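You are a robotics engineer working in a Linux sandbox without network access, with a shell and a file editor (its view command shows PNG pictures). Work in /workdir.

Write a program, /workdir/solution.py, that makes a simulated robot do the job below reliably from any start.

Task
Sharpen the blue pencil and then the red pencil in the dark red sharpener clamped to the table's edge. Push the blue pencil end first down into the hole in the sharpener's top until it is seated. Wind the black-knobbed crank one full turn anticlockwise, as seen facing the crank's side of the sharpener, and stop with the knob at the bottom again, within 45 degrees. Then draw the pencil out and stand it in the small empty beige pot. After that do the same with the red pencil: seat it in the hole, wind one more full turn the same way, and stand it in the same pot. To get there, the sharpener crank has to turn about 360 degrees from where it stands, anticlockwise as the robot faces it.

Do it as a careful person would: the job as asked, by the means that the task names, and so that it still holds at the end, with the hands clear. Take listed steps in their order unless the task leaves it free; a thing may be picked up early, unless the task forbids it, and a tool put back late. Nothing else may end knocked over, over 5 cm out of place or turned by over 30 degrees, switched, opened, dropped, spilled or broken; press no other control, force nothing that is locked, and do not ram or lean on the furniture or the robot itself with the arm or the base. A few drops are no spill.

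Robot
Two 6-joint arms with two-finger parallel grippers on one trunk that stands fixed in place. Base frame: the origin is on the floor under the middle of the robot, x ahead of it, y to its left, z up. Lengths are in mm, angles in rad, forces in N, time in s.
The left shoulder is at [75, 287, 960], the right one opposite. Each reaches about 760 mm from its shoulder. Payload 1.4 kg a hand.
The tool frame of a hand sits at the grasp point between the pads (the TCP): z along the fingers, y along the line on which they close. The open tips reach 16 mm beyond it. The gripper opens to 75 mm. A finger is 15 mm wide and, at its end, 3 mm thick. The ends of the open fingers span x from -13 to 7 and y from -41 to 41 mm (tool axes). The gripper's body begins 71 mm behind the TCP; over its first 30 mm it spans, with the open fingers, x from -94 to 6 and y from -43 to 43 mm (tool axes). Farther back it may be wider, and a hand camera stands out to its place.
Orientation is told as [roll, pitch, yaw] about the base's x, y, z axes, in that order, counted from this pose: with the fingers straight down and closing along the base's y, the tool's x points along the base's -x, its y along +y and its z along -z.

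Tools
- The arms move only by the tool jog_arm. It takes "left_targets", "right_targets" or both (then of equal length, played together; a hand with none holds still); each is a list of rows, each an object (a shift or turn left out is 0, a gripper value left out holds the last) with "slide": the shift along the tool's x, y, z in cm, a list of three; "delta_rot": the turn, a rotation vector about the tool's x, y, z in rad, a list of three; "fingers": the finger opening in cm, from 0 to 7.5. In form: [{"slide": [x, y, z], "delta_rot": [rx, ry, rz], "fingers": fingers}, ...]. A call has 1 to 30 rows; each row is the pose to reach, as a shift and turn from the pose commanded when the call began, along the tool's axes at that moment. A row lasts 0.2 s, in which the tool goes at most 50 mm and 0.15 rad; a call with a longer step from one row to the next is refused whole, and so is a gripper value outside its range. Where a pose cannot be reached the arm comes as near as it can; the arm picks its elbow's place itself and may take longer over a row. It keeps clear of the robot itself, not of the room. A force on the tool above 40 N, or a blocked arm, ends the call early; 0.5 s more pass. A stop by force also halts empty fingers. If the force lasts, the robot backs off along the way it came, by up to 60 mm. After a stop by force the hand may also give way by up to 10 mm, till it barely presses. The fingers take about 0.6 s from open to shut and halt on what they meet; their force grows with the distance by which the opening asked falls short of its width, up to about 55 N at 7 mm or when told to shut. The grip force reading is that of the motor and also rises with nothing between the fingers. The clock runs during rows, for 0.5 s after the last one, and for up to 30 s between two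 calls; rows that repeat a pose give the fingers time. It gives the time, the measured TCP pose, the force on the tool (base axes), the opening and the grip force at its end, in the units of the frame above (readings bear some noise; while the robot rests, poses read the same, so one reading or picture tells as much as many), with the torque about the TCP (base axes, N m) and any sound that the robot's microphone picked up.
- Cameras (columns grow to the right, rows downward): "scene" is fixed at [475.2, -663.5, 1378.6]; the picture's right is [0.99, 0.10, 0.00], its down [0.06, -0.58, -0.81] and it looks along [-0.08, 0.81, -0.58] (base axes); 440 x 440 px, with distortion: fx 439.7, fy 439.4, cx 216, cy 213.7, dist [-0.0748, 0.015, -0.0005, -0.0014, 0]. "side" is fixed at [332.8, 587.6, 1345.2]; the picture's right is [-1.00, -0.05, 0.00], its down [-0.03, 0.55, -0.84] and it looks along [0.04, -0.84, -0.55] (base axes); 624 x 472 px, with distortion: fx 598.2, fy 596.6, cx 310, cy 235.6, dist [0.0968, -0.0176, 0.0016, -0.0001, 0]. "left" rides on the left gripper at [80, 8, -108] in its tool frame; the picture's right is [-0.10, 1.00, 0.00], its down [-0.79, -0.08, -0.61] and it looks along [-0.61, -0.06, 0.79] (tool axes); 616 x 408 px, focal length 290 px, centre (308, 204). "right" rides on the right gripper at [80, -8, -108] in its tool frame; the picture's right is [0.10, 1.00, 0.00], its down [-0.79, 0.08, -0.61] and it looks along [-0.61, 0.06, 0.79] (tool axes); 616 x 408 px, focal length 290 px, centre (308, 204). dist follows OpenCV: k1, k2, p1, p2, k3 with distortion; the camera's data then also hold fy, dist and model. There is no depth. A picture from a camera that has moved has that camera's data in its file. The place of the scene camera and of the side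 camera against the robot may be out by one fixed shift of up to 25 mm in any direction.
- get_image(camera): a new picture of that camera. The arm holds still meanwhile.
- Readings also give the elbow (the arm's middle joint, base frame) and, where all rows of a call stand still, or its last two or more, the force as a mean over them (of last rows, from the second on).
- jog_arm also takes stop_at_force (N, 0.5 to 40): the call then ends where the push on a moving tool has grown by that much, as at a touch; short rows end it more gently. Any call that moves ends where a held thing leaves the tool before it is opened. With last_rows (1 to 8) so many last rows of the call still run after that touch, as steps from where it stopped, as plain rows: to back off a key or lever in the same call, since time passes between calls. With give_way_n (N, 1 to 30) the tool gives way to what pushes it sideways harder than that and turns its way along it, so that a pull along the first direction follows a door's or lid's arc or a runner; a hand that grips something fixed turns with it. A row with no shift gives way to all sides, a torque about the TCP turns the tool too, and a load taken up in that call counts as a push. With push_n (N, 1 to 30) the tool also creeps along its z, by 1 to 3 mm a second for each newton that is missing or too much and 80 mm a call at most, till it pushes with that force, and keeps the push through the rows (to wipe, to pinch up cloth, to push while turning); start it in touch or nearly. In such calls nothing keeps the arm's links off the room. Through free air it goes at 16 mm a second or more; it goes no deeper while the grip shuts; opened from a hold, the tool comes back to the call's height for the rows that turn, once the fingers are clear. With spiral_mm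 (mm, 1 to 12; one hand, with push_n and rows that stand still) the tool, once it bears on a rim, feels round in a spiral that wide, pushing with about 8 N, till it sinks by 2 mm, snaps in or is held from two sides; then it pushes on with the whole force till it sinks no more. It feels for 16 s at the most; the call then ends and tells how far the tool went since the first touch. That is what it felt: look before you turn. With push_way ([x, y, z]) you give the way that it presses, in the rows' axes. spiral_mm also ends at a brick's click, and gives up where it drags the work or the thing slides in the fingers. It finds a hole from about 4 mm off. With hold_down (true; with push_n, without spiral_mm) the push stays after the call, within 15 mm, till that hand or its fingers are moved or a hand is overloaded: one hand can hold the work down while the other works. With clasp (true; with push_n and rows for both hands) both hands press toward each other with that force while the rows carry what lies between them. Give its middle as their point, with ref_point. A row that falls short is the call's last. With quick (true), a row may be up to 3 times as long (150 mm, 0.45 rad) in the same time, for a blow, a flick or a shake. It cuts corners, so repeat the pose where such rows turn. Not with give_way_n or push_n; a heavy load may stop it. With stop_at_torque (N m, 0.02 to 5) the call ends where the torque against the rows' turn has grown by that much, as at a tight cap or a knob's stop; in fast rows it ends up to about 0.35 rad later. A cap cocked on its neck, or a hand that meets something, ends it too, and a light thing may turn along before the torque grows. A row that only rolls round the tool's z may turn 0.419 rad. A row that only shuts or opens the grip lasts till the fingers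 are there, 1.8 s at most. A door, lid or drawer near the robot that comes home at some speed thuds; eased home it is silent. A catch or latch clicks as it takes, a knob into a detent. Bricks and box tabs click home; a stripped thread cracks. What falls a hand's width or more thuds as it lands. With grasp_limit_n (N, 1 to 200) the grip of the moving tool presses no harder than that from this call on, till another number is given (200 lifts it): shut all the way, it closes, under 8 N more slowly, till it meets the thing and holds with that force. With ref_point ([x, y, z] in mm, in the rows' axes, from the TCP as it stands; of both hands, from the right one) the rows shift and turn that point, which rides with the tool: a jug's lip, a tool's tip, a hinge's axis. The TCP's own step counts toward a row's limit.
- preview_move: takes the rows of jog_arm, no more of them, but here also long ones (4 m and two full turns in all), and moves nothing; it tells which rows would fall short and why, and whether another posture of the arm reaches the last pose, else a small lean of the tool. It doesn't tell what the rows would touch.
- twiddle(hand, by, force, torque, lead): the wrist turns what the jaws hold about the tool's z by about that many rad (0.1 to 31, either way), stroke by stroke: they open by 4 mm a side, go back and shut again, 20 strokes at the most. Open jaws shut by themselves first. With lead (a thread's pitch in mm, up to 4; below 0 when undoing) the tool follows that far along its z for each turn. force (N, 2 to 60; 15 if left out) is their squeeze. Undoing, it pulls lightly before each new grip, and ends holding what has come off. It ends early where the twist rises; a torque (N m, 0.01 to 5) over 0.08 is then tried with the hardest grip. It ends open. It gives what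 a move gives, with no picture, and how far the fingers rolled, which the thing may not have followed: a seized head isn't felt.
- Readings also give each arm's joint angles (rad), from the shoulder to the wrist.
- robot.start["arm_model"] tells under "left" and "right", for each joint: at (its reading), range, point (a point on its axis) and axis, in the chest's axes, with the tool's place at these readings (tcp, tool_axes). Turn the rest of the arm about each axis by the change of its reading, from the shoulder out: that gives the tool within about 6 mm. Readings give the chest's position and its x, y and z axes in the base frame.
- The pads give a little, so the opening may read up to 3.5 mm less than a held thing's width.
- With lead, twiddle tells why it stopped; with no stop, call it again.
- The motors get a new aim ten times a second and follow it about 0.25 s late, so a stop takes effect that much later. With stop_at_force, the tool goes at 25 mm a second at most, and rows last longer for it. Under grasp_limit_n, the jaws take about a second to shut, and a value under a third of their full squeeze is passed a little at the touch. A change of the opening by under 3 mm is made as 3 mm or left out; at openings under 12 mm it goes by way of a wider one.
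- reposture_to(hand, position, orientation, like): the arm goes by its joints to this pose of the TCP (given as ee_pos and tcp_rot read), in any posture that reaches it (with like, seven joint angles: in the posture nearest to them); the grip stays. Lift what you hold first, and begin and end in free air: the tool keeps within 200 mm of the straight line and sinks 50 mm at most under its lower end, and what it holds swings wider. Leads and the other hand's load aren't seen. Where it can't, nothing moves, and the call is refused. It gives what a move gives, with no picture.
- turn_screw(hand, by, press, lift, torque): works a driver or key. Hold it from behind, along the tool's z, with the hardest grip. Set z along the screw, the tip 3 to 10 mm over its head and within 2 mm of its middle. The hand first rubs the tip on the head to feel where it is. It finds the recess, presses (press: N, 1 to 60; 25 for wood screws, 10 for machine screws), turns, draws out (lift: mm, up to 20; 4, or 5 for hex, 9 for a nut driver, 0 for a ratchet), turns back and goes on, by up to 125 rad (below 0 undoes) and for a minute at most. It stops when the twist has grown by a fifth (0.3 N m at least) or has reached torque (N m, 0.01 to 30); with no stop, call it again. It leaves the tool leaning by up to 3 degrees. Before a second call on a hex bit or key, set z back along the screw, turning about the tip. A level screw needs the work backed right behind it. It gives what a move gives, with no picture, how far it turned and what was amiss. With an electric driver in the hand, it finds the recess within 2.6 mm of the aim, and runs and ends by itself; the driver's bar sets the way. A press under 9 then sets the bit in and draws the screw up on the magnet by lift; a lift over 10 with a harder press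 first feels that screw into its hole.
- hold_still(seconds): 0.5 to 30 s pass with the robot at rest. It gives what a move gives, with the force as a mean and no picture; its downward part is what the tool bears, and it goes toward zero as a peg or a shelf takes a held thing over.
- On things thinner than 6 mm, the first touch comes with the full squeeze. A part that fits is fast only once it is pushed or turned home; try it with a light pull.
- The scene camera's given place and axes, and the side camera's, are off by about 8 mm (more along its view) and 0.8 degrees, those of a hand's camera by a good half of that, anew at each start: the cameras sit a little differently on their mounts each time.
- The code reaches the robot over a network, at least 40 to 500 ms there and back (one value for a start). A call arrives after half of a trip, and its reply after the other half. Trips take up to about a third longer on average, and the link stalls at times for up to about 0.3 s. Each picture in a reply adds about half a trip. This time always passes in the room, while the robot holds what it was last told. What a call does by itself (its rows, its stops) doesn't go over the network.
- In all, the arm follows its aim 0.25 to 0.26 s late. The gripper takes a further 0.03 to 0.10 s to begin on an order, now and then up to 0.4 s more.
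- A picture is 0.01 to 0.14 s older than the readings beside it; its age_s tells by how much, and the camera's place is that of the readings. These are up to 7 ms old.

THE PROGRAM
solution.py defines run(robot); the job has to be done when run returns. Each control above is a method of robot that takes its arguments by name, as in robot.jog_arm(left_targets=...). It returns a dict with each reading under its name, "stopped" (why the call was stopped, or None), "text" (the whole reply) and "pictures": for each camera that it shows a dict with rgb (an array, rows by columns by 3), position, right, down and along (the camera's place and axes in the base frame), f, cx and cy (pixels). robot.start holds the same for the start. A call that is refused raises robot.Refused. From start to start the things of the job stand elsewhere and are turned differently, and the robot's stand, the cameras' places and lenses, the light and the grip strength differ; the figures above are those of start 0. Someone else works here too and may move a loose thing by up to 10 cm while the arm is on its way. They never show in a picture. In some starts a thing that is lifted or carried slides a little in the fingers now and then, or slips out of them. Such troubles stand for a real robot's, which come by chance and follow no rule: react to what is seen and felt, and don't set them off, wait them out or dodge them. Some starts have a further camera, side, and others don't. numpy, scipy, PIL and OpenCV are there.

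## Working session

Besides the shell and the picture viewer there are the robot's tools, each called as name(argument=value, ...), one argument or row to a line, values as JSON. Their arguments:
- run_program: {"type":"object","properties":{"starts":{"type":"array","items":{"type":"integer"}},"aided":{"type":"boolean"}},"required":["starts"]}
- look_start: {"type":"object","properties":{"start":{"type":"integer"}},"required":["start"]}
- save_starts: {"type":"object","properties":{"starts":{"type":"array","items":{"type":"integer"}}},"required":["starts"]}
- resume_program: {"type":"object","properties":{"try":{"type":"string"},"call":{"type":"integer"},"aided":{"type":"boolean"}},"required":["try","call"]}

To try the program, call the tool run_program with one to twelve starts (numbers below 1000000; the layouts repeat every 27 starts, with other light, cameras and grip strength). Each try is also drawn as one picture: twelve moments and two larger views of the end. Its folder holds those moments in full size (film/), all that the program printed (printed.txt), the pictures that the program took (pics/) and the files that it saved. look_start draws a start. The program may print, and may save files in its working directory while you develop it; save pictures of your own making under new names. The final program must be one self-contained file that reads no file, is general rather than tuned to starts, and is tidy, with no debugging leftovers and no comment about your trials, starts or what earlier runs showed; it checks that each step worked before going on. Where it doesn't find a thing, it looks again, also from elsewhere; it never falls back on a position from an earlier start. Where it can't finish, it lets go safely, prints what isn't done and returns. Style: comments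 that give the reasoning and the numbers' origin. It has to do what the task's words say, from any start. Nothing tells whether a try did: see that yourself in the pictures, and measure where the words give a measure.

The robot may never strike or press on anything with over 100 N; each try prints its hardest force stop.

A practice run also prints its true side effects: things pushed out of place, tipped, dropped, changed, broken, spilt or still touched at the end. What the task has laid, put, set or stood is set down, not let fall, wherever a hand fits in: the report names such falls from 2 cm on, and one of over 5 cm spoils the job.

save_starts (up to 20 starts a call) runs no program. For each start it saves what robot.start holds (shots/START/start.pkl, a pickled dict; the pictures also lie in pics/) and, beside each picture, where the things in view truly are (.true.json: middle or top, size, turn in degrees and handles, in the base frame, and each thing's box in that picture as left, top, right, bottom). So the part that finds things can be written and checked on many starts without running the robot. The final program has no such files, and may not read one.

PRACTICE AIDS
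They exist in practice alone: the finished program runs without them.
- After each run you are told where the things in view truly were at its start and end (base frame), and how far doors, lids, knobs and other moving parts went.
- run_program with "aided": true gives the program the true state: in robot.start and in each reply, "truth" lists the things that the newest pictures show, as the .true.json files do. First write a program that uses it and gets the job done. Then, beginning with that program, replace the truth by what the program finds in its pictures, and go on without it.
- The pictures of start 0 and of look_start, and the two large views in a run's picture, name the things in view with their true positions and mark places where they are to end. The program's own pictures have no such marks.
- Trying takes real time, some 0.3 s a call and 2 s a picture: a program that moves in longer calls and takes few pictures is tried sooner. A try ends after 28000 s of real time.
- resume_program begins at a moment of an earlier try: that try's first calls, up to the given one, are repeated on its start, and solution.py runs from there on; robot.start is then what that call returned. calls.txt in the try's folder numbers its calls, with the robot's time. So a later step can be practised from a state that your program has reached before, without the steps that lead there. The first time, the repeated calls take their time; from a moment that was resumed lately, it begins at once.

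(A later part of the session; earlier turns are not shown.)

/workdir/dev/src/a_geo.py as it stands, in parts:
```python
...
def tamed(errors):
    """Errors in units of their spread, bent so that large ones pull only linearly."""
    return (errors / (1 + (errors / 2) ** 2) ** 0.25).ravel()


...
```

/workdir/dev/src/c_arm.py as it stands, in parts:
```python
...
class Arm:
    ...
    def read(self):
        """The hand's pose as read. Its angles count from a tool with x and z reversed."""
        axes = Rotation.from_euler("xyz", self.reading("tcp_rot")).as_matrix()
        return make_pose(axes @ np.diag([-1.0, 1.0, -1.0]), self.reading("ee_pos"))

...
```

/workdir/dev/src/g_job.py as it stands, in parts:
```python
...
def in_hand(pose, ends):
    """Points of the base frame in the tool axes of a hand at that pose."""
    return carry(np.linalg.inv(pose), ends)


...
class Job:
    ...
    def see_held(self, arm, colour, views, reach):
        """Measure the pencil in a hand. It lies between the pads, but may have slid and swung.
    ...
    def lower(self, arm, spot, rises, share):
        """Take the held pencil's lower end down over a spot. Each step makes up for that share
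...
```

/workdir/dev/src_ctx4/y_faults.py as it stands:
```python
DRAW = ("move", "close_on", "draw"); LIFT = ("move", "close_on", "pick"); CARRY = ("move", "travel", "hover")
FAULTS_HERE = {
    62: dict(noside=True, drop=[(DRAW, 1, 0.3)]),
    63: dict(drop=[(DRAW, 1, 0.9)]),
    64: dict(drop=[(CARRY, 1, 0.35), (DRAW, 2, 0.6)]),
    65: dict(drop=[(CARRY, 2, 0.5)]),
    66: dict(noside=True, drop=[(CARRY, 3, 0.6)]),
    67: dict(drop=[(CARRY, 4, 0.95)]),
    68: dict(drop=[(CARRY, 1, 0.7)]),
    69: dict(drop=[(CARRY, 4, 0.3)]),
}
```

```bash
cd /workdir; sed -n 1240,1602p solution.py
```

```text
    # ---- taking a pencil

    def grips_lying(self, ends):
        """The end that is to go down points to the camera's side: only so can the wrist raise
        it. The fingers stay 30 mm or more above the sharpener's mouth, and 20 below the top."""
        leans, rolls, lengths = range(-20, 21, 10), (-8, 0, 8), (70, 85, 100, 115, 135, 155)
        for lean, roll, length, (tip, top) in itertools.product(
                leans, rolls, lengths, (ends, ends[::-1])):
            way = unit((top - tip) * [1, 1, 0])
            pose = (small_pose(np.zeros(3), np.radians(roll) * way)
                    @ hand_pose(np.zeros(3), heading_of(way), -lean))
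            # The lowest corner of the fingertips, 20 mm wide and 16 mm out, meets the table.
            corners = carry(pose, list(itertools.product((-13, 7), (-10, 10), (16,))))
            pose[:3, 3] = tip + length * way - corners.mean(0)
            pose[2, 3] = self.table.height - corners[:, 2].min()
            like = -abs(lean - 5) / 100 - abs(roll) / 25 - abs(length - 105) / 150
            yield pose, shifted(pose, HOVER / 2 * UP), in_hand(pose, [tip, top]), like

    def grips_standing(self, ends):
        """35 mm below the top: high above the pot's rim, with some length left to slide."""
        for pitch, heading in itertools.product(range(15, 91, 15), HEADINGS):
            held = PAD + np.outer([35 - PENCIL_LENGTH, 35], hand_pose(np.zeros(3), 0, pitch)[2, :3])
            pose = bring(held, ends[0], unit(ends[1] - ends[0]), heading)
            yield pose, backed(pose, HOVER), held, -abs(pitch - 35) / 200

    def close_on(self, arm, colour, ends, out):
        """Shut the jaws on a pencil and take it out of its place by that shift."""
        arm.grip(0)
        start = arm.pose
        if not EMPTY < arm.width < PENCIL_WIDTH + 2:
            arm.grip(NARROW)
            arm.move(backed(start, HOVER), mm=12)
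            raise Trouble(f"the fingers missed the {colour} pencil")
        arm.held = in_hand(start, ends) * [1, 0, 1]
        arm.move(shifted(start, out), mm=10)

    def reach_down(self, arm, colour, grasp, held):
        """Lower the open fingers to the table astride a pencil, and tell where its ends are.
        Twice on the way the aim is renewed, and the pot is seen not to have come too near."""
        for rise in (20, 8):
            views = self.look(arm.side, self.other(arm).side, *self.fixed)
            if (self.see_pot(views) or 0) > 5:
                raise Trouble("the pot has been moved")
            guess = carry(grasp, held)
            ends = find_pencil(views[:1], colour, guess, lambda ends: ends[:, 2] - guess[:, 2], 20)
            if ends is None or np.abs(ends - guess).max() > 15:
                raise Trouble(f"the {colour} pencil is not where it lay")
            turn = np.radians(heading_of(ends[1] - ends[0]) - heading_of(guess[1] - guess[0]))
            grasp = (small_pose(ends.mean(0) * [1, 1, 0], turn * UP)
                     @ shifted(grasp, -guess.mean(0) * [1, 1, 0]))
            arm.nudge(shifted(grasp, rise * UP), mm=12)
        # The last aim is 3 mm into the table, which the soft arm takes as a touch of a newton.
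        for rise in (2, -3):
            arm.shift((grasp - arm.pose)[:3, 3] + rise * UP, fingers=18)
            if np.linalg.norm((grasp - arm.pose)[:3, 3]) > 15:
                raise Trouble(f"something keeps the hand from the {colour} pencil")
        return ends

    def pick(self, colour):
        """Take a pencil that lies on the table."""
        ends = self.room.pencils.pop(colour)
        arm, grasp, held = self.choose_grip(colour, self.grips_lying(ends), NARROW)
        self.step_aside(self.other(arm), grasp)
        self.travel(arm, shifted(grasp, HOVER * UP), NARROW)
        try:
            ends = self.reach_down(arm, colour, grasp, held)
        except Trouble:
            arm.move(shifted(grasp, HOVER * UP), mm=15)
            raise
        self.close_on(arm, colour, ends, HOVER * UP)

    def draw(self, colour):
        """Take a pencil that stands in the sharpener or the pot, and draw it out along itself."""
        guess = self.room.pencils.pop(colour)
        arm, grasp, _ = self.choose_grip(colour, self.grips_standing(guess), WIDE)
        self.room.pencils[colour] = guess       # an obstacle on the way there
        self.step_aside(self.other(arm), grasp, backed(grasp, HOVER))
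        self.travel(arm, backed(grasp, HOVER), WIDE)
        del self.room.pencils[colour]
        ends = find_pencil(self.look(*SIDES, *self.fixed), colour, guess,
                           lambda ends: ((ends - guess) / [[2], [8]]).ravel(), 20)
        if ends is None:
            raise Trouble(f"the {colour} pencil is not where it stood")
        way = unit(ends[1] - ends[0])
        ends -= way * (way @ (ends[0] - guess[0]))      # it still rests on the same floor
        grasp = shifted(grasp, [0.2, 0.8] @ (ends - guess))
        arm.nudge(backed(grasp, 30), mm=12)
        arm.nudge(backed(grasp, 12), mm=8)
        arm.settle(grasp, 3)
        self.close_on(arm, colour, ends, way * (self.room.hole[2] + 45 - ends[0, 2]))

    # ---- leaving a pencil

    def lower(self, arm, spot, rises, share):
        """Take the held pencil's lower end down over a spot. Each step makes up for that share
        of what the last one strayed. None goes up: while the joints keep their direction, their
        friction stays the same and the pencil tracks to a millimetre."""
        for rise in rises:
            lack = spot + rise * UP - carry(arm.pose, arm.held[0])
            stopped = arm.shift([share * lack[0], share * lack[1], min(lack[2], 0)])
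            # Friction alone holds the hand up to 15 mm above its command.
            if stopped or (arm.read() - arm.aim)[2, 3] > 25:
                raise Trouble("the pencil did not go down freely")

    def hover(self, arm, colour, to_pot, place, rise):
        """Bring a held pencil that high above its place, and measure it there, and the pot if
        it is bound for that. The other hand looks on from two sides, or more if need be."""
        tip, way, heading = place
        watcher, mouth = self.other(arm), self.room.pot if to_pot else self.room.hole
        down = bring(arm.held, tip, way, heading)
        self.step_aside(watcher, shifted(down, rise * UP))
        self.travel(arm, shifted(down, rise * UP))
        views, taken = [], self.in_the_way(arm, down, backed(down, HOVER))
        for angle in (110, 55, 85, 25):
            self.watch(watcher, mouth, heading + angle * np.sign(OWN_HEADING[watcher.side]), taken)
            views += self.look(watcher.side)
            if len(views) > 1:
                every = views + self.look(*self.fixed)
                slid = self.see_held(arm, colour, every, 30)
                moved = self.see_pot(every) if to_pot else 0
                if slid is None or moved is None:
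                    continue
                if slid > 25 or moved > 5:
                    raise Trouble("the pot has been moved" if moved > 5 else
                                  f"the {colour} pencil has shifted in the fingers")
                return
        raise Trouble(f"the {colour} pencil was not seen over its place")

    def let_go(self, arm, colour, width, see):
        """Open the hand, draw it back and see that the pencil stands."""
        arm.held = None
        arm.grip(width)
        arm.move(backed(arm.pose, HOVER), mm=12)
        ends = see(colour, self.look(*SIDES, *self.fixed))
        if ends is None:
            raise Trouble(f"the {colour} pencil was not seen where it was left")
        self.room.pencils[colour] = ends

    def seat(self, arm, colour, place):
        """Push the held pencil down the sharpener's hole."""
        hole, cameras = self.room.hole, [self.other(arm).side] + self.fixed
        self.hover(arm, colour, False, place, BORE_DEPTH + 55)
        arm.nudge(bring(arm.held, hole + 34 * UP, *place[1:]))
        for rises in ((26, 20), (15, 11)):
            self.lower(arm, hole, rises, 1)
            slid = self.see_held(arm, colour, self.look(*cameras), 10)
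            if slid is None or slid > 6:
                raise Trouble(f"the {colour} pencil has shifted in the fingers")
        self.lower(arm, hole, (7, 3, -1, -6, -14, -22), 1)
        slid = self.see_held(arm, colour, self.look(*cameras), 20)
        if slid is None or not inside(carry(arm.pose, arm.held), hole, 6, 10):
            raise Trouble(f"the {colour} pencil missed the hole")
        # Two aims 6 mm past the bore's floor press the pencil home with a few newtons. Half of
        # that is taken back, so that the hand doesn't spring when it opens.
        self.lower(arm, hole, (-30, -BORE_DEPTH, -BORE_DEPTH - 6, -BORE_DEPTH - 6), 0.5)
        arm.shift(5 * UP)
        self.let_go(arm, colour, NARROW, self.see_in_hole)

    def stand_in_pot(self, arm, colour, place):
        """Set the held pencil down on the pot's floor."""
        tip, way, heading = place
        self.hover(arm, colour, True, place, POT_DEPTH + 45)
        arm.nudge(bring(arm.held, tip + (POT_DEPTH + 25) * UP, way, heading))
        self.lower(arm, tip, (POT_DEPTH + 14, POT_DEPTH + 4, POT_DEPTH - 8, 50, 35), 0.5)
        views = self.look(*SIDES, *self.fixed)
        self.see_pot(views)
        self.see_held(arm, colour, views, 15)
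        if not inside(carry(arm.pose, arm.held), self.room.pot, POT_INSIDE, 0):
            raise Trouble(f"the {colour} pencil missed the pot")
        self.lower(arm, tip, (20, 10, 4), 0.5)
        # The floor shows in that the pencil stops following. What the aim went too deep is taken
        # back, or the hand would spring as it opens and flick the pencil across the pot.
        for rise in (0, -3, -6):
            self.lower(arm, tip, [rise], 0.5)
            excess = carry(arm.pose, arm.held[0])[2] - tip[2] - rise
            if excess > 1.5:
                arm.shift(excess * UP)
                break
        self.let_go(arm, colour, WIDE, self.see_in_pot)

    def way_down(self, arm):
        """The hand's pose that lays a held pencil on a roomy patch of table between the robot and
        the sharpener. Some grips would take the hand through the table with the pencil flat; then
        only its lower end touches, and each 10 degrees of slope leave its middle 15 mm to sink."""
        middle = np.append(self.room.hole[:2], self.table.height + PENCIL_WIDTH / 2)
        choices = np.array(list(itertools.product(
            (40, 80, 120), (60, 100, 140, 180), range(-150, 181, 30), range(-60, 61, 30))))
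        for slope in (0, 10, 20):
            poses = []
            for back, side, heading, roll in choices:
                way = unit(level(heading) + np.tan(np.radians(slope)) * UP)
                tip = middle - [back, side, 0] - PENCIL_LENGTH / 2 * level(heading)
                poses.append(small_pose(tip, np.radians(roll) * way)
                             @ bring(arm.held, np.zeros(3), way, heading))
            # The fingertips may have to reach the table, so the room is judged a little above it.
            ease = self.room.ease(arm, [shifted(poses, rise * UP) for rise in (10, HOVER)],
                                  NARROW, arm.held).min(0)
            if ease.max() > 0.3:    # the less the hand is rolled, the less a finger is in the way
                return poses[np.argmax(ease - abs(choices[:, 3]) / 200)]
        raise Trouble("there is no room to lay the pencil down")

    def lay_down(self, arm):
        """Leave a held pencil on the table."""
        pose = self.way_down(arm)
        self.step_aside(self.other(arm), pose)
        self.travel(arm, shifted(pose, HOVER * UP))
        for rise in (25, 8, 0):
            arm.nudge(shifted(pose, rise * UP), mm=10)
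        arm.held = None
        arm.grip(NARROW)
        arm.move(backed(pose, HOVER / 2), shifted(backed(pose, HOVER / 2), HOVER * UP), mm=12)

    def pull_clear(self, arm):
        """Raise an upright pencil until its lower end is above the sharpener and the pot."""
        ends = carry(arm.pose, arm.held)
        lack = self.room.hole[2] + 35 - ends[0, 2]
        if lack > 5 and ends[1, 2] - ends[0, 2] > PENCIL_LENGTH / 2:
            arm.move(shifted(arm.pose, lack * UP), mm=10)

    def leave(self, arm, colour):
        """Take a held pencil where it is due. If this grip can't, the sharpener or the table
        holds it while the hand takes another."""
        self.pull_clear(arm)
        for to_pot in (True, False) if colour in self.sharp else (False,):
            _, ease, place = self.way_in(arm, arm.held, to_pot)
            if ease > 0:
                return (self.stand_in_pot if to_pot else self.seat)(arm, colour, place)
        self.lay_down(arm)

    # ---- the crank

    def wind(self, goal):
        """Wind the crank to that many degrees. Its knob doesn't spin, and would roll out of the
        pads if the hand kept its attitude. So the hand turns with the crank, stroke by stroke."""
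        room = self.room
        axis = unit((room.knob - room.hole) * [1, 1, 0])        # anticlockwise for the robot
        pivot = room.knob + CRANK_RADIUS * UP
        # At 40 degrees of pitch the hand's camera clears the table; with the knob 8 mm beyond
        # the TCP, the fingertips clear the crank's arm.
        attitude = hand_pose(2 * axis, heading_of(-axis), 40) @ small_pose([3, 0, -8])

        def turned(degrees):
            return small_pose(pivot, np.radians(degrees) * axis) @ small_pose(-pivot)

        def on_knob(knob, roll):
            return small_pose(knob, np.radians(roll) * axis) @ attitude

        def angle_of(knob):
            angle = np.degrees(np.arctan2(np.cross(UP, axis) @ (knob - pivot), pivot[2] - knob[2]))
            return self.angle + (angle - self.angle + 180) % 360 - 180

        # The arm, and the roll at a stroke's start, that keep the joints farthest from their ends.
        def comfort(choice):
            arm, roll = choice
            poses = [on_knob(carry(turned(angle), room.knob), roll + more)
                     for angle in range(0, 360, 45) for more in (0, STROKE)]
            return arm.slack(arm.chain.solve(np.array(poses), arm.chain.rest_q)[0]).min()

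        arm, roll = max(itertools.product(self.arms.values(), (-25, -35)), key=comfort)
        self.step_aside(self.other(arm))
        knob = carry(turned(self.angle), room.knob)
        self.travel(arm, shifted(backed(on_knob(knob, 0), 50), 20 * UP), 30)
        for _ in range(12):
            arm.move(backed(on_knob(knob, roll), 32), mm=15, rad=0.14)
            for reach in (18, 45):
                seen = find_knob(self.look(arm.side), knob, (0, reach, reach))
                if seen is not None and abs(np.linalg.norm(seen - pivot) - CRANK_RADIUS) < 8:
                    break
                arm.move(backed(on_knob(knob, roll / 2), 60), mm=15)
            else:
                raise Trouble("the crank's knob was not seen")
            self.angle = angle_of(seen)
            left, strayed, knob = goal - self.angle, np.linalg.norm(seen - knob), seen
            if abs(left) < 12:      # a quarter of what the task allows
                arm.move(shifted(backed(arm.pose, 30), 30 * UP), mm=15)
                return
            grasp = on_knob(knob, roll)
            if strayed > 6 or reach > 18:
                arm.move(backed(grasp, 32), mm=15, rad=0.14)
            arm.nudge(backed(grasp, 14), mm=8)
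            arm.settle(grasp, 2.5)
            arm.grip(0)
            hold = in_hand(arm.pose, knob)
            if abs(arm.width - 2 * KNOB_RADIUS) < 4:
                span = left / np.ceil(abs(left) / (STROKE + 8))
                arm.move(*[turned(span * k / 8) @ grasp for k in range(1, 9)], rad=0.14)
                self.angle = angle_of(carry(arm.pose, hold))
                knob = carry(turned(self.angle), room.knob)
                arm.move(arm.pose)      # so that the hand doesn't spring on when it opens
            arm.grip(30)
            arm.move(backed(arm.pose, 32), mm=10)
        raise Trouble("the crank did not go round")

    # ---- the whole

    def advance(self, colour):
        """Do the step that a pencil is due for, going by where it is."""
        room, sharp = self.room, colour in self.sharp
        for arm in self.arms.values():
            if arm.held is not None:
                return self.leave(arm, colour)
        ends = room.pencils.get(colour)
        if ends is None:
            room.pencils[colour] = self.search(colour)
        elif sharp and inside(ends, room.pot, POT_OUTSIDE, POT_DEPTH - 20):
            self.potted.append(colour)
        elif not sharp and inside(ends, room.hole, FUNNEL_RADIUS, BORE_DEPTH - 10):
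            self.wind(360 * (len(self.sharp) + 1))
            self.sharp.append(colour)
        elif ends[1, 2] - ends[0, 2] > PENCIL_LENGTH / 2:
            self.draw(colour)
        else:
            self.pick(colour)

    def see_through(self, colour):
        """Six steps do a pencil; the rest of the count is for mending what goes wrong."""
        troubles, self.setbacks = [], 0
        for _ in range(40):
            try:
                self.advance(colour)
            except SETBACKS as why:
                troubles.append(str(why))
                self.setbacks = troubles.count(str(why))
                if self.setbacks > 5:
                    raise
                print(f"Trying again: {why}.")
            if colour in self.potted:
                return
        raise Trouble(f"the {colour} pencil kept going astray")

    def work(self):
        """The task from its beginning to its end."""
        self.survey()
        for colour in COLOURS:
            self.see_through(colour)
        # With the hands out of the way, see that both pencils still stand in the pot.
        for colour in COLOURS:
            self.potted.remove(colour)
            del self.room.pencils[colour]
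            self.see_through(colour)

    def withdraw(self):
        """Lay down whatever is still held, and take both hands away from the work."""
        for arm in self.arms.values():
            if arm.held is not None:
                self.pull_clear(arm)
                self.lay_down(arm)
        for arm in self.arms.values():
            self.step_aside(arm)


def run(robot):
    job = Job(robot)
    for part in (job.work, job.withdraw):
        try:
            part()
        except SETBACKS as why:
            print(f"Stopped: {why}.")
        if job.room is None:
            break
    for colour in COLOURS:
        print(f"The {colour} pencil is {'' if colour in job.sharp else 'NOT '}sharpened and "
              f"{'stands' if colour in job.potted else 'does NOT stand'} in the pot.")
```

```bash
cd /workdir/dev; cat mk.sh fin.py; cat src/y_faults.py; cat src/z_rec.py; cat mouth.py; cat mouth2.py; cat st.py
```

```text
#!/bin/bash
cd /workdir/dev/src; cat a_geo.py b_view.py c_arm.py d_table.py e_find.py f_room.py g_job.py y_faults.py z_rec.py > /workdir/solution.py; python3 -m py_compile /workdir/solution.py
# builds the final program: the sources less their logging lines
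import re,py_compile,sys
out=[]
for n in ('a_geo','b_view','c_arm','d_table','e_find','f_room','g_job'):
    for l in open(f'/workdir/dev/src/{n}.py').read().split('\n')[:-1]:
        if re.match(r'\s*note(_view|_truth)?\(',l) or l.rstrip().endswith('# dev'): continue
        out.append(l.rstrip())
s='\n'.join(out).rstrip('\n')+'\n'
dst=sys.argv[1] if len(sys.argv)>1 else '/workdir/solution.py'
open(dst,'w').write(s); compile(s,dst,'exec')
for i,l in enumerate(s.split('\n'),1):
    if len(l)>100: print('long',i,len(l),l.strip()[:70])
    if re.search(r'\bnote\b|note_|truth|dbg|traceback|open\(',l): print('left',i,l)
print(len(out),'lines')


FAULTS_HERE = {}


# ---- development recorder (not part of the final program)
import os, re, inspect, pickle, time, traceback, types, resource
np.set_printoptions(precision=1, suppress=True, linewidth=250)
VIEWS = []; NOTES = []; WORST = []
def fmt(x):
    if isinstance(x, (float, np.floating)): return "%.2f" % x if abs(x) < 3 else "%.1f" % x
    if isinstance(x, np.ndarray): return fmt(x.tolist())
    if isinstance(x, dict): return "{" + " ".join("%s:%s" % (k, fmt(v)) for k, v in x.items()) + "}"
    if isinstance(x, (list, tuple)): return "[" + " ".join("%.1f" % v if isinstance(v, float) else fmt(v) for v in x) + "]"
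    return str(x)
def note(*a):
    if "REC" not in globals(): return
    NOTES.append("%d %s" % (len(REC.log) - 1, " ".join(fmt(x) for x in a)))
def note_view(v): VIEWS.append((len(REC.log) - 1, v))  if len(VIEWS) < 8 else VIEWS.append((len(REC.log) - 1, types.SimpleNamespace(name=v.name, pose=v.pose)))
def truth_of(job, name):
    for x in REC.truth or []:
        if x["name"] == name: return x
    return {}
def note_truth(job, colour, ends):
    H = truth_of(job, "sharpener hole")
    if H: note_truth.off = job.room.hole - H["top"] - 38 * UP
    for x in REC.truth or []:
        if "pencil" in x["name"]:
            d = ends.mean(0) - note_truth.off - x["centre"]
            if np.linalg.norm(d) < 40: note("   est-truth", d, "tilt", x.get("tilt"), "z", x.get("foot_top_z"))
FAULTS = FAULTS_HERE
_map_room = Job.map_room
def map_room(self, views):
    _map_room(self, views)
    if REC.fault.get("survey", 0) > 0:
        REC.fault["survey"] -= 1; self.room = None; note("INJECT survey"); raise Trouble("injected")
    self.room.pot = self.room.pot + REC.fault.get("potshift", 0)
Job.map_room = map_room
_leave = Job.leave; LEAVES = [0]
def leave(self, arm, colour):
    LEAVES[0] += 1
    if LEAVES[0] in REC.fault.get("lay", []):
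        note("INJECT lay"); self.pull_clear(arm); return self.lay_down(arm)
    if LEAVES[0] >= REC.fault.get("giveup", 999):
        note("INJECT giveup"); raise Trouble("injected")
    if LEAVES[0] in REC.fault.get("potfirst", []):
        note("INJECT potfirst"); self.pull_clear(arm); _, ease, place = self.way_in(arm, arm.held, True); note("leave", ease, place)
        if ease > 0: return self.stand_in_pot(arm, colour, place)
    return _leave(self, arm, colour)
Job.leave = leave
class Recorder:
    def __init__(self, robot):
        self._r = robot; self.start = robot.start; self.Refused = robot.Refused
        m = re.search(r"start(\d+)", os.getcwd()); NOTES.append("0 cwd " + os.getcwd())
        self.fault = dict(FAULTS.get(int(m[1]) if m else -1, {})); self.count = {}
        if self.fault.get("noside"):
            robot.start["pictures"].pop("side", None)
        self.log = [("start", {}, robot.start)]; self.truth = robot.start.get("truth")
    def __getattr__(self, name):
        f = getattr(self._r, name)
        def g(**kw):
            stack = [fr.function for fr in inspect.stack(0)]
            for need, nth, frac in self.fault.get("drop", []):
                rows = kw.get("left_targets") or kw.get("right_targets")
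                if name == "jog_arm" and stack[3:3 + len(need)] == list(need):
                    self.count[need, nth] = self.count.get((need, nth), 0) + 1
                    if self.count[need, nth] == nth:
                        k = int(frac * len(rows)); note("INJECT drop", need, k, len(rows))
                        rows[k:] = [dict(rows[k], fingers=w) for w in (2.0, 2.0, 2.0, 0, 0, 0, 0)][:30 - k]
                        res = f(**kw); res["stopped"] = "the held thing left the tool"; self.log.append((name, kw, res)); return res
            res = f(**kw); lean = dict(res)
            if len(self.log) > 9 and res.get("pictures"): lean["pictures"] = {k: {**v, "rgb": None} for k, v in res["pictures"].items()}
            self.log.append((name, kw, lean))
            if "out of reach" in res.get("text", ""): note("REACH", [l[:220] for l in res["text"].split("\n") if "out of reach" in l])
            if "heard" in res.get("text", ""): note("HEARD", [l[:220] for l in res["text"].split("\n") if "heard" in l])
            if res.get("truth"): self.truth = res["truth"]
            if res.get("stopped"): note("STOPPED", res["stopped"])
            return res
        return g
_run = run
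def run(robot):
    global REC
    REC = Recorder(robot)
    try: _run(REC)
    except Exception: note(traceback.format_exc()); print(traceback.format_exc()[-400:])
    finally:
        note("rss MB", resource.getrusage(resource.RUSAGE_SELF).ru_maxrss // 1024, "cpu", time.process_time())
        pickle.dump(REC.log, open("log.pkl", "wb"))
        pickle.dump([(i, v.name, v.pose) for i, v in VIEWS], open("views.pkl", "wb"))
        open("notes.txt", "w").write("\n".join(NOTES) + "\n")
import glob,re,sys,numpy as np
np.set_printoptions(precision=1,suppress=True,linewidth=200)
D={}
for d in sorted(glob.glob('/workdir/runs/'+sys.argv[1])):
    try: L=open(d+'/notes.txt').read().split('\n')
    except Exception: continue
    for l in L:
        m=re.match(r'(\d+)    down (\S+) \[(\S+) (\S+) (\S+)\] lag (\S+)',l)
        if m and m[2] in('26','15','11','7','3','-1','-14','-22'): D.setdefault(m[2],[]).append([float(m[i]) for i in(3,4,5)])
for k,v in D.items():
    v=np.array(v); r=np.hypot(v[:,0],v[:,1]); print(k,len(v),'xy pct50/90/99/max',np.percentile(r,[50,90,99,100]),'z min/max',v[:,2].min(),v[:,2].max())
import glob,re,sys,pickle,numpy as np
np.set_printoptions(precision=2,suppress=True,linewidth=200)
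num=lambda s:np.array(s.split(),float)
rows=[];st=[]
for d in sorted(glob.glob('/workdir/runs/'+sys.argv[1])):
    try: L=open(d+'/notes.txt').read().split('\n'); log=pickle.load(open(d+'/log.pkl','rb'))
    except Exception: continue
    hole=[num(re.search(r'\[(.*?)\]',l)[1]) for l in L if ' survey ' in l and '[' in l][-1]
    H=[np.array(x['top']) for x in log[0][2]['truth'] if x['name']=='sharpener hole'][0]
    stage=None;cur={}
    for l in L:
        m=re.match(r'(\d+) leave \S+ \[\[(.*?)\] \[(.*?)\] (\S+)\]',l)
        if m: cur={'head':float(m[4]),'d':d[14:]}
        m=re.match(r'(\d+)    down (\S+) \[(.*?)\] lag',l)
        if m: stage=m[2]; cur['r'+stage]=num(m[3])
        m=re.match(r'(\d+) held \[(.*?)\] tip \[(.*?)\] top \[(.*?)\]',l)
        if m and stage in('20','11','-22') and 'r26' in cur:
            T=[x for x in log[int(m[1])][2].get('truth') or [] if 'pencil' in x['name'] and x['centre'][2]>880 and np.linalg.norm(np.array(x['centre'])[:2]-H[:2])<15]
            if T: cur['t'+stage]=np.array(T[0]['centre'])[:2]-H[:2]; cur['e'+stage]=(num(m[3])+num(m[4])/2-hole)[:2]; cur['z'+stage]=num(m[3])[2]-hole[2]-(T[0]['foot_top_z'][0]-850); cur['c'+stage]=num(m[2])[:3]
            if stage=='-22' and 't11' in cur and 't-22' in cur: rows.append(cur)
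        m=re.match(r'(\d+) standing \[(.*?)\] \[(.*?)\]',l)
        if m and stage=='-44.0': st.append(num(m[3])); stage=None
print(len(rows))
def show(n,v): v=np.array(v); print(n.ljust(34),'mean',v.mean(0),'sd',v.std(0),'max',np.abs(v).max(0))
def loc(r,v): h=np.radians(r['head']); return np.array([v[0]*np.cos(h)+v[1]*np.sin(h),-v[0]*np.sin(h)+v[1]*np.cos(h)])
show('true centre at 11',[r['t11'] for r in rows]); show('est-true centre at 11',[r['e11']-r['t11'] for r in rows]); show('  (along, across heading)',[loc(r,r['e11']-r['t11']) for r in rows])
show('est-true z at 11',[[r['z11']] for r in rows]); show('est-true z at -22',[[r['z-22']] for r in rows])
show('true centre at -22',[r['t-22'] for r in rows]); show('est-true centre at -22',[r['e-22']-r['t-22'] for r in rows])
for k in('11','-22'): show('tip change in hand at '+k,[r['c'+k] for r in rows])
for k in('7','3','-1','-6','-14'): show('track '+k,[r['r'+k] for r in rows]); show('  (along, across)',[loc(r,r['r'+k]) for r in rows])
show('standing, off est. hole',st)
for r in sorted(rows,key=lambda r:-np.linalg.norm(r['e11']-r['t11']))[:8]: print(r['d'],'est-true',r['e11']-r['t11'],r['e-22']-r['t-22'],'true',r['t11'],r['t-22'],'z %.1f'%r['z11'])
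# st.py RUNPREFIX : one-line verdicts + anomalies
import sys,glob,re
for d in sorted(glob.glob(f'/workdir/runs/{sys.argv[1]}*'),key=lambda d:int(d.split('start')[-1])):
    try: L=open(d+'/notes.txt').read().split('\n')
    except Exception: print(d[14:],'NO NOTES'); continue
    print('==',d[14:],[l for l in L if 'rss' in l])
    for l in L:
        m=re.search(r'travel \S+ tries (\d+) lack (\S+) ends (\S+) (\S+)',l)
        if any(k in l for k in('TROUBLE','INJECT','found see_l','found see_in_h','REACH','HEARD','STOPPED','Traceback','Error')) or (m and (float(m[2])<-5 or min(float(m[3]),float(m[4]))<3)): print('  ',l[:170])
```

```bash
cd /workdir/dev; grep -n "def see_held" -A 22 src/g_job.py; grep -n "def seat" -A 26 src/g_job.py; grep -n "def hover" -A 28 src/g_job.py; grep -n "def stand_in_pot" -A 26 src/g_job.py; grep -n "def lower" -A 14 src/g_job.py; ls ../runs | tail -40 | tr '\n' ' '
```

```text
163:    def see_held(self, arm, colour, views, reach):
164-        """Measure the pencil in a hand. It lies between the pads, but may have slid and swung.
165-        Tells how far its lower end is from where it was thought to be, or None."""
166-        pose, held = arm.pose, arm.held
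167-
168-        def doubt(ends):
169-            ends = in_hand(pose, ends)
170-            swing = (ends - held)[:, [0, 2]] / [[30], [15]]
171-            return np.concatenate([ends[:, 1] / [6, 3], swing.ravel()])
172-
173-        for within in (reach, 70):
174-            ends = find_pencil(views, colour, carry(pose, held), doubt, within)
175-            if ends is not None:
176-                arm.held = in_hand(pose, ends)
177-                note("held", (arm.held - held).ravel(), "tip", ends[0], "top", ends[1] - ends[0])
178-                note_truth(self, colour, ends)
179-                return np.linalg.norm(arm.held[0] - held[0])
180-        return None
181-
182-    def search(self, colour):
183-        """Find a pencil that isn't where it was, from more and more sides. Till then the hands
184-        keep off the sharpener's top, where it may be standing."""
185-        pencils, views = self.room.pencils, []
442:    def seat(self, arm, colour, place):
443-        """Push the held pencil down the sharpener's hole."""
444-        hole, cameras = self.room.hole, [self.other(arm).side] + self.fixed
445-        self.hover(arm, colour, False, place, BORE_DEPTH + 55)
446-        arm.nudge(bring(arm.held, hole + 34 * UP, *place[1:]))
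447-        for rises in ((26, 20), (15, 11)):
448-            self.lower(arm, hole, rises, 1)
449-            slid = self.see_held(arm, colour, self.look(*cameras), 10)
450-            if slid is None or slid > 6:
451-                raise Trouble(f"the {colour} pencil has shifted in the fingers")
452-        self.lower(arm, hole, (7, 3, -1, -6, -14, -22), 1)
453-        slid = self.see_held(arm, colour, self.look(*cameras), 20)
454-        if slid is None or not inside(carry(arm.pose, arm.held), hole, 6, 10):
455-            raise Trouble(f"the {colour} pencil missed the hole")
456-        # Two aims 6 mm past the bore's floor press the pencil home with a few newtons. Half of
457-        # that is taken back, so that the hand doesn't spring when it opens.
458-        self.lower(arm, hole, (-30, -BORE_DEPTH, -BORE_DEPTH - 6, -BORE_DEPTH - 6), 0.5)
459-        arm.shift(5 * UP)
460-        self.let_go(arm, colour, NARROW, self.see_in_hole)
461-
462-    def stand_in_pot(self, arm, colour, place):
463-        """Set the held pencil down on the pot's floor."""
464-        tip, way, heading = place
465-        self.hover(arm, colour, True, place, POT_DEPTH + 45)
466-        arm.nudge(bring(arm.held, tip + (POT_DEPTH + 25) * UP, way, heading))
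467-        self.lower(arm, tip, (POT_DEPTH + 14, POT_DEPTH + 4, POT_DEPTH - 8, 50, 35), 0.5)
468-        views = self.look(*SIDES, *self.fixed)
408:    def hover(self, arm, colour, to_pot, place, rise):
409-        """Bring a held pencil that high above its place, and measure it there, and the pot if
410-        it is bound for that. The other hand looks on from two sides, or more if need be."""
411-        tip, way, heading = place
412-        watcher, mouth = self.other(arm), self.room.pot if to_pot else self.room.hole
413-        down = bring(arm.held, tip, way, heading)
414-        self.step_aside(watcher, shifted(down, rise * UP))
415-        self.travel(arm, shifted(down, rise * UP))
416-        views, taken = [], self.in_the_way(arm, down, backed(down, HOVER))
417-        for angle in (110, 55, 85, 25):
418-            self.watch(watcher, mouth, heading + angle * np.sign(OWN_HEADING[watcher.side]), taken)
419-            views += self.look(watcher.side)
420-            if len(views) > 1:
421-                every = views + self.look(*self.fixed)
422-                slid = self.see_held(arm, colour, every, 30)
423-                moved = self.see_pot(every) if to_pot else 0
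424-                if slid is None or moved is None:
425-                    continue
426-                if slid > 25 or moved > 5:
427-                    raise Trouble("the pot has been moved" if moved > 5 else
428-                                  f"the {colour} pencil has shifted in the fingers")
429-                return
430-        raise Trouble(f"the {colour} pencil was not seen over its place")
431-
432-    def let_go(self, arm, colour, width, see):
433-        """Open the hand, draw it back and see that the pencil stands."""
434-        arm.held = None
435-        arm.grip(width)
436-        arm.move(backed(arm.pose, HOVER), mm=12)
462:    def stand_in_pot(self, arm, colour, place):
463-        """Set the held pencil down on the pot's floor."""
464-        tip, way, heading = place
465-        self.hover(arm, colour, True, place, POT_DEPTH + 45)
466-        arm.nudge(bring(arm.held, tip + (POT_DEPTH + 25) * UP, way, heading))
467-        self.lower(arm, tip, (POT_DEPTH + 14, POT_DEPTH + 4, POT_DEPTH - 8, 50, 35), 0.5)
468-        views = self.look(*SIDES, *self.fixed)
469-        self.see_pot(views)
470-        self.see_held(arm, colour, views, 15)
471-        if not inside(carry(arm.pose, arm.held), self.room.pot, POT_INSIDE, 0):
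472-            raise Trouble(f"the {colour} pencil missed the pot")
473-        self.lower(arm, tip, (20, 10, 4), 0.5)
474-        # The floor shows in that the pencil stops following. What the aim went too deep is taken
475-        # back, or the hand would spring as it opens and flick the pencil across the pot.
476-        for rise in (0, -3, -6):
477-            self.lower(arm, tip, [rise], 0.5)
478-            excess = carry(arm.pose, arm.held[0])[2] - tip[2] - rise
479-            if excess > 1.5:
480-                arm.shift(excess * UP)
481-                break
482-        note("release")
483-        self.let_go(arm, colour, WIDE, self.see_in_pot)
484-
485-    def way_down(self, arm):
486-        """The hand's pose that lays a held pencil on a roomy patch of table between the robot and
487-        the sharpener. Some grips would take the hand through the table with the pencil flat; then
488-        only its lower end touches, and each 10 degrees of slope leave its middle 15 mm to sink."""
396:    def lower(self, arm, spot, rises, share):
397-        """Take the held pencil's lower end down over a spot. Each step makes up for that share
398-        of what the last one strayed. None goes up: while the joints keep their direction, their
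399-        friction stays the same and the pencil tracks to a millimetre."""
400-        for rise in rises:
401-            lack = spot + rise * UP - carry(arm.pose, arm.held[0])
402-            stopped = arm.shift([share * lack[0], share * lack[1], min(lack[2], 0)])
403-            note("   down", rise, carry(arm.pose, arm.held[0]) - spot - rise * UP, "lag", (arm.read() - arm.aim)[2, 3], arm.reading("wrist_force"), arm.width)
404-            # Friction alone holds the hand up to 15 mm above its command.
405-            if stopped or (arm.read() - arm.aim)[2, 3] > 25:
406-                raise Trouble("the pencil did not go down freely")
407-
408-    def hover(self, arm, colour, to_pot, place, rise):
409-        """Bring a held pencil that high above its place, and measure it there, and the pot if
410-        it is bound for that. The other hand looks on from two sides, or more if need be."""
017_start73 017_start74 017_start75 017_start76 017_start77 018_start78 018_start79 018_start80 018_start81 019_start108 019_start1089 019_start217 019_start326 019_start435 019_start544 019_start653 019_start762 019_start871 019_start980 020_start326 021_start326 022_start326 023_start326 024_start326 025_start270010 025_start300008 025_start333327 025_start405013 025_start459014 025_start513015 025_start567016 025_start621017 025_start675018 025_start729019 025_start783020 025_start837021 026_start783020 027_start783020 028_start783020 029_start783020 
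```

```bash
cd /workdir/dev; cp -r src src_v1; python3 - <<'E'
p='src/g_job.py'; s=open(p).read()
old=s[s.index("    def see_held(self"):s.index("        for within in (reach, 70):")]
new='''    def see_held(self, arm, colour, views, reach, afresh=False):
        """Measure the pencil in a hand. Taken afresh, it lies between the pads, but may have slid
        and swung. Otherwise the last measure stands in for what these views leave open, as they
        do when their cameras are in one plane with it. Tells how far its lower end is from where
        it was thought to be, or None."""
        pose, held = arm.pose, arm.held

        def doubt(ends):
            ends = in_hand(pose, ends)
            if not afresh:
                return tamed((ends - held) / [3, 2, 3])
            swing = (ends - held)[:, [0, 2]] / [[30], [15]]
            return np.concatenate([ends[:, 1] / [6, 3], swing.ravel()])

'''
s=s.replace(old,new)
s=s.replace("slid = self.see_held(arm, colour, every, 30)","slid = self.see_held(arm, colour, every, 30, afresh=True)")
s=s.replace("for rises in ((26, 20), (15, 11)):","for rises in ((26, 20), (15, 11), (7, 3)):")
s=s.replace("self.lower(arm, hole, (7, 3, -1, -6, -14, -22), 1)","self.lower(arm, hole, (-1, -6, -14, -22), 1)")
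open(p,'w').write(s)
E
diff src_v1/g_job.py src/g_job.py
cat > src/y_faults.py <<'E'


FAULTS_HERE = {n: {"noside": True} for n in range(1000, 1200)}
E
./mk.sh; python3 - <<'E'
print([ (n, n%27) for n in range(1100,1125)])
E
```

```text
163,165c163,167
<     def see_held(self, arm, colour, views, reach):
<         """Measure the pencil in a hand. It lies between the pads, but may have slid and swung.
<         Tells how far its lower end is from where it was thought to be, or None."""
---
>     def see_held(self, arm, colour, views, reach, afresh=False):
>         """Measure the pencil in a hand. Taken afresh, it lies between the pads, but may have slid
>         and swung. Otherwise the last measure stands in for what these views leave open, as they
>         do when their cameras are in one plane with it. Tells how far its lower end is from where
>         it was thought to be, or None."""
169a172,173
>             if not afresh:
>                 return tamed((ends - held) / [3, 2, 3])
422c426
<                 slid = self.see_held(arm, colour, every, 30)
---
>                 slid = self.see_held(arm, colour, every, 30, afresh=True)
447c451
<         for rises in ((26, 20), (15, 11)):
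---
>         for rises in ((26, 20), (15, 11), (7, 3)):
452c456
<         self.lower(arm, hole, (7, 3, -1, -6, -14, -22), 1)
---
>         self.lower(arm, hole, (-1, -6, -14, -22), 1)
[(1100, 20), (1101, 21), (1102, 22), (1103, 23), (1104, 24), (1105, 25), (1106, 26), (1107, 0), (1108, 1), (1109, 2), (1110, 3), (1111, 4), (1112, 5), (1113, 6), (1114, 7), (1115, 8), (1116, 9), (1117, 10), (1118, 11), (1119, 12), (1120, 13), (1121, 14), (1122, 15), (1123, 16), (1124, 17)]
```

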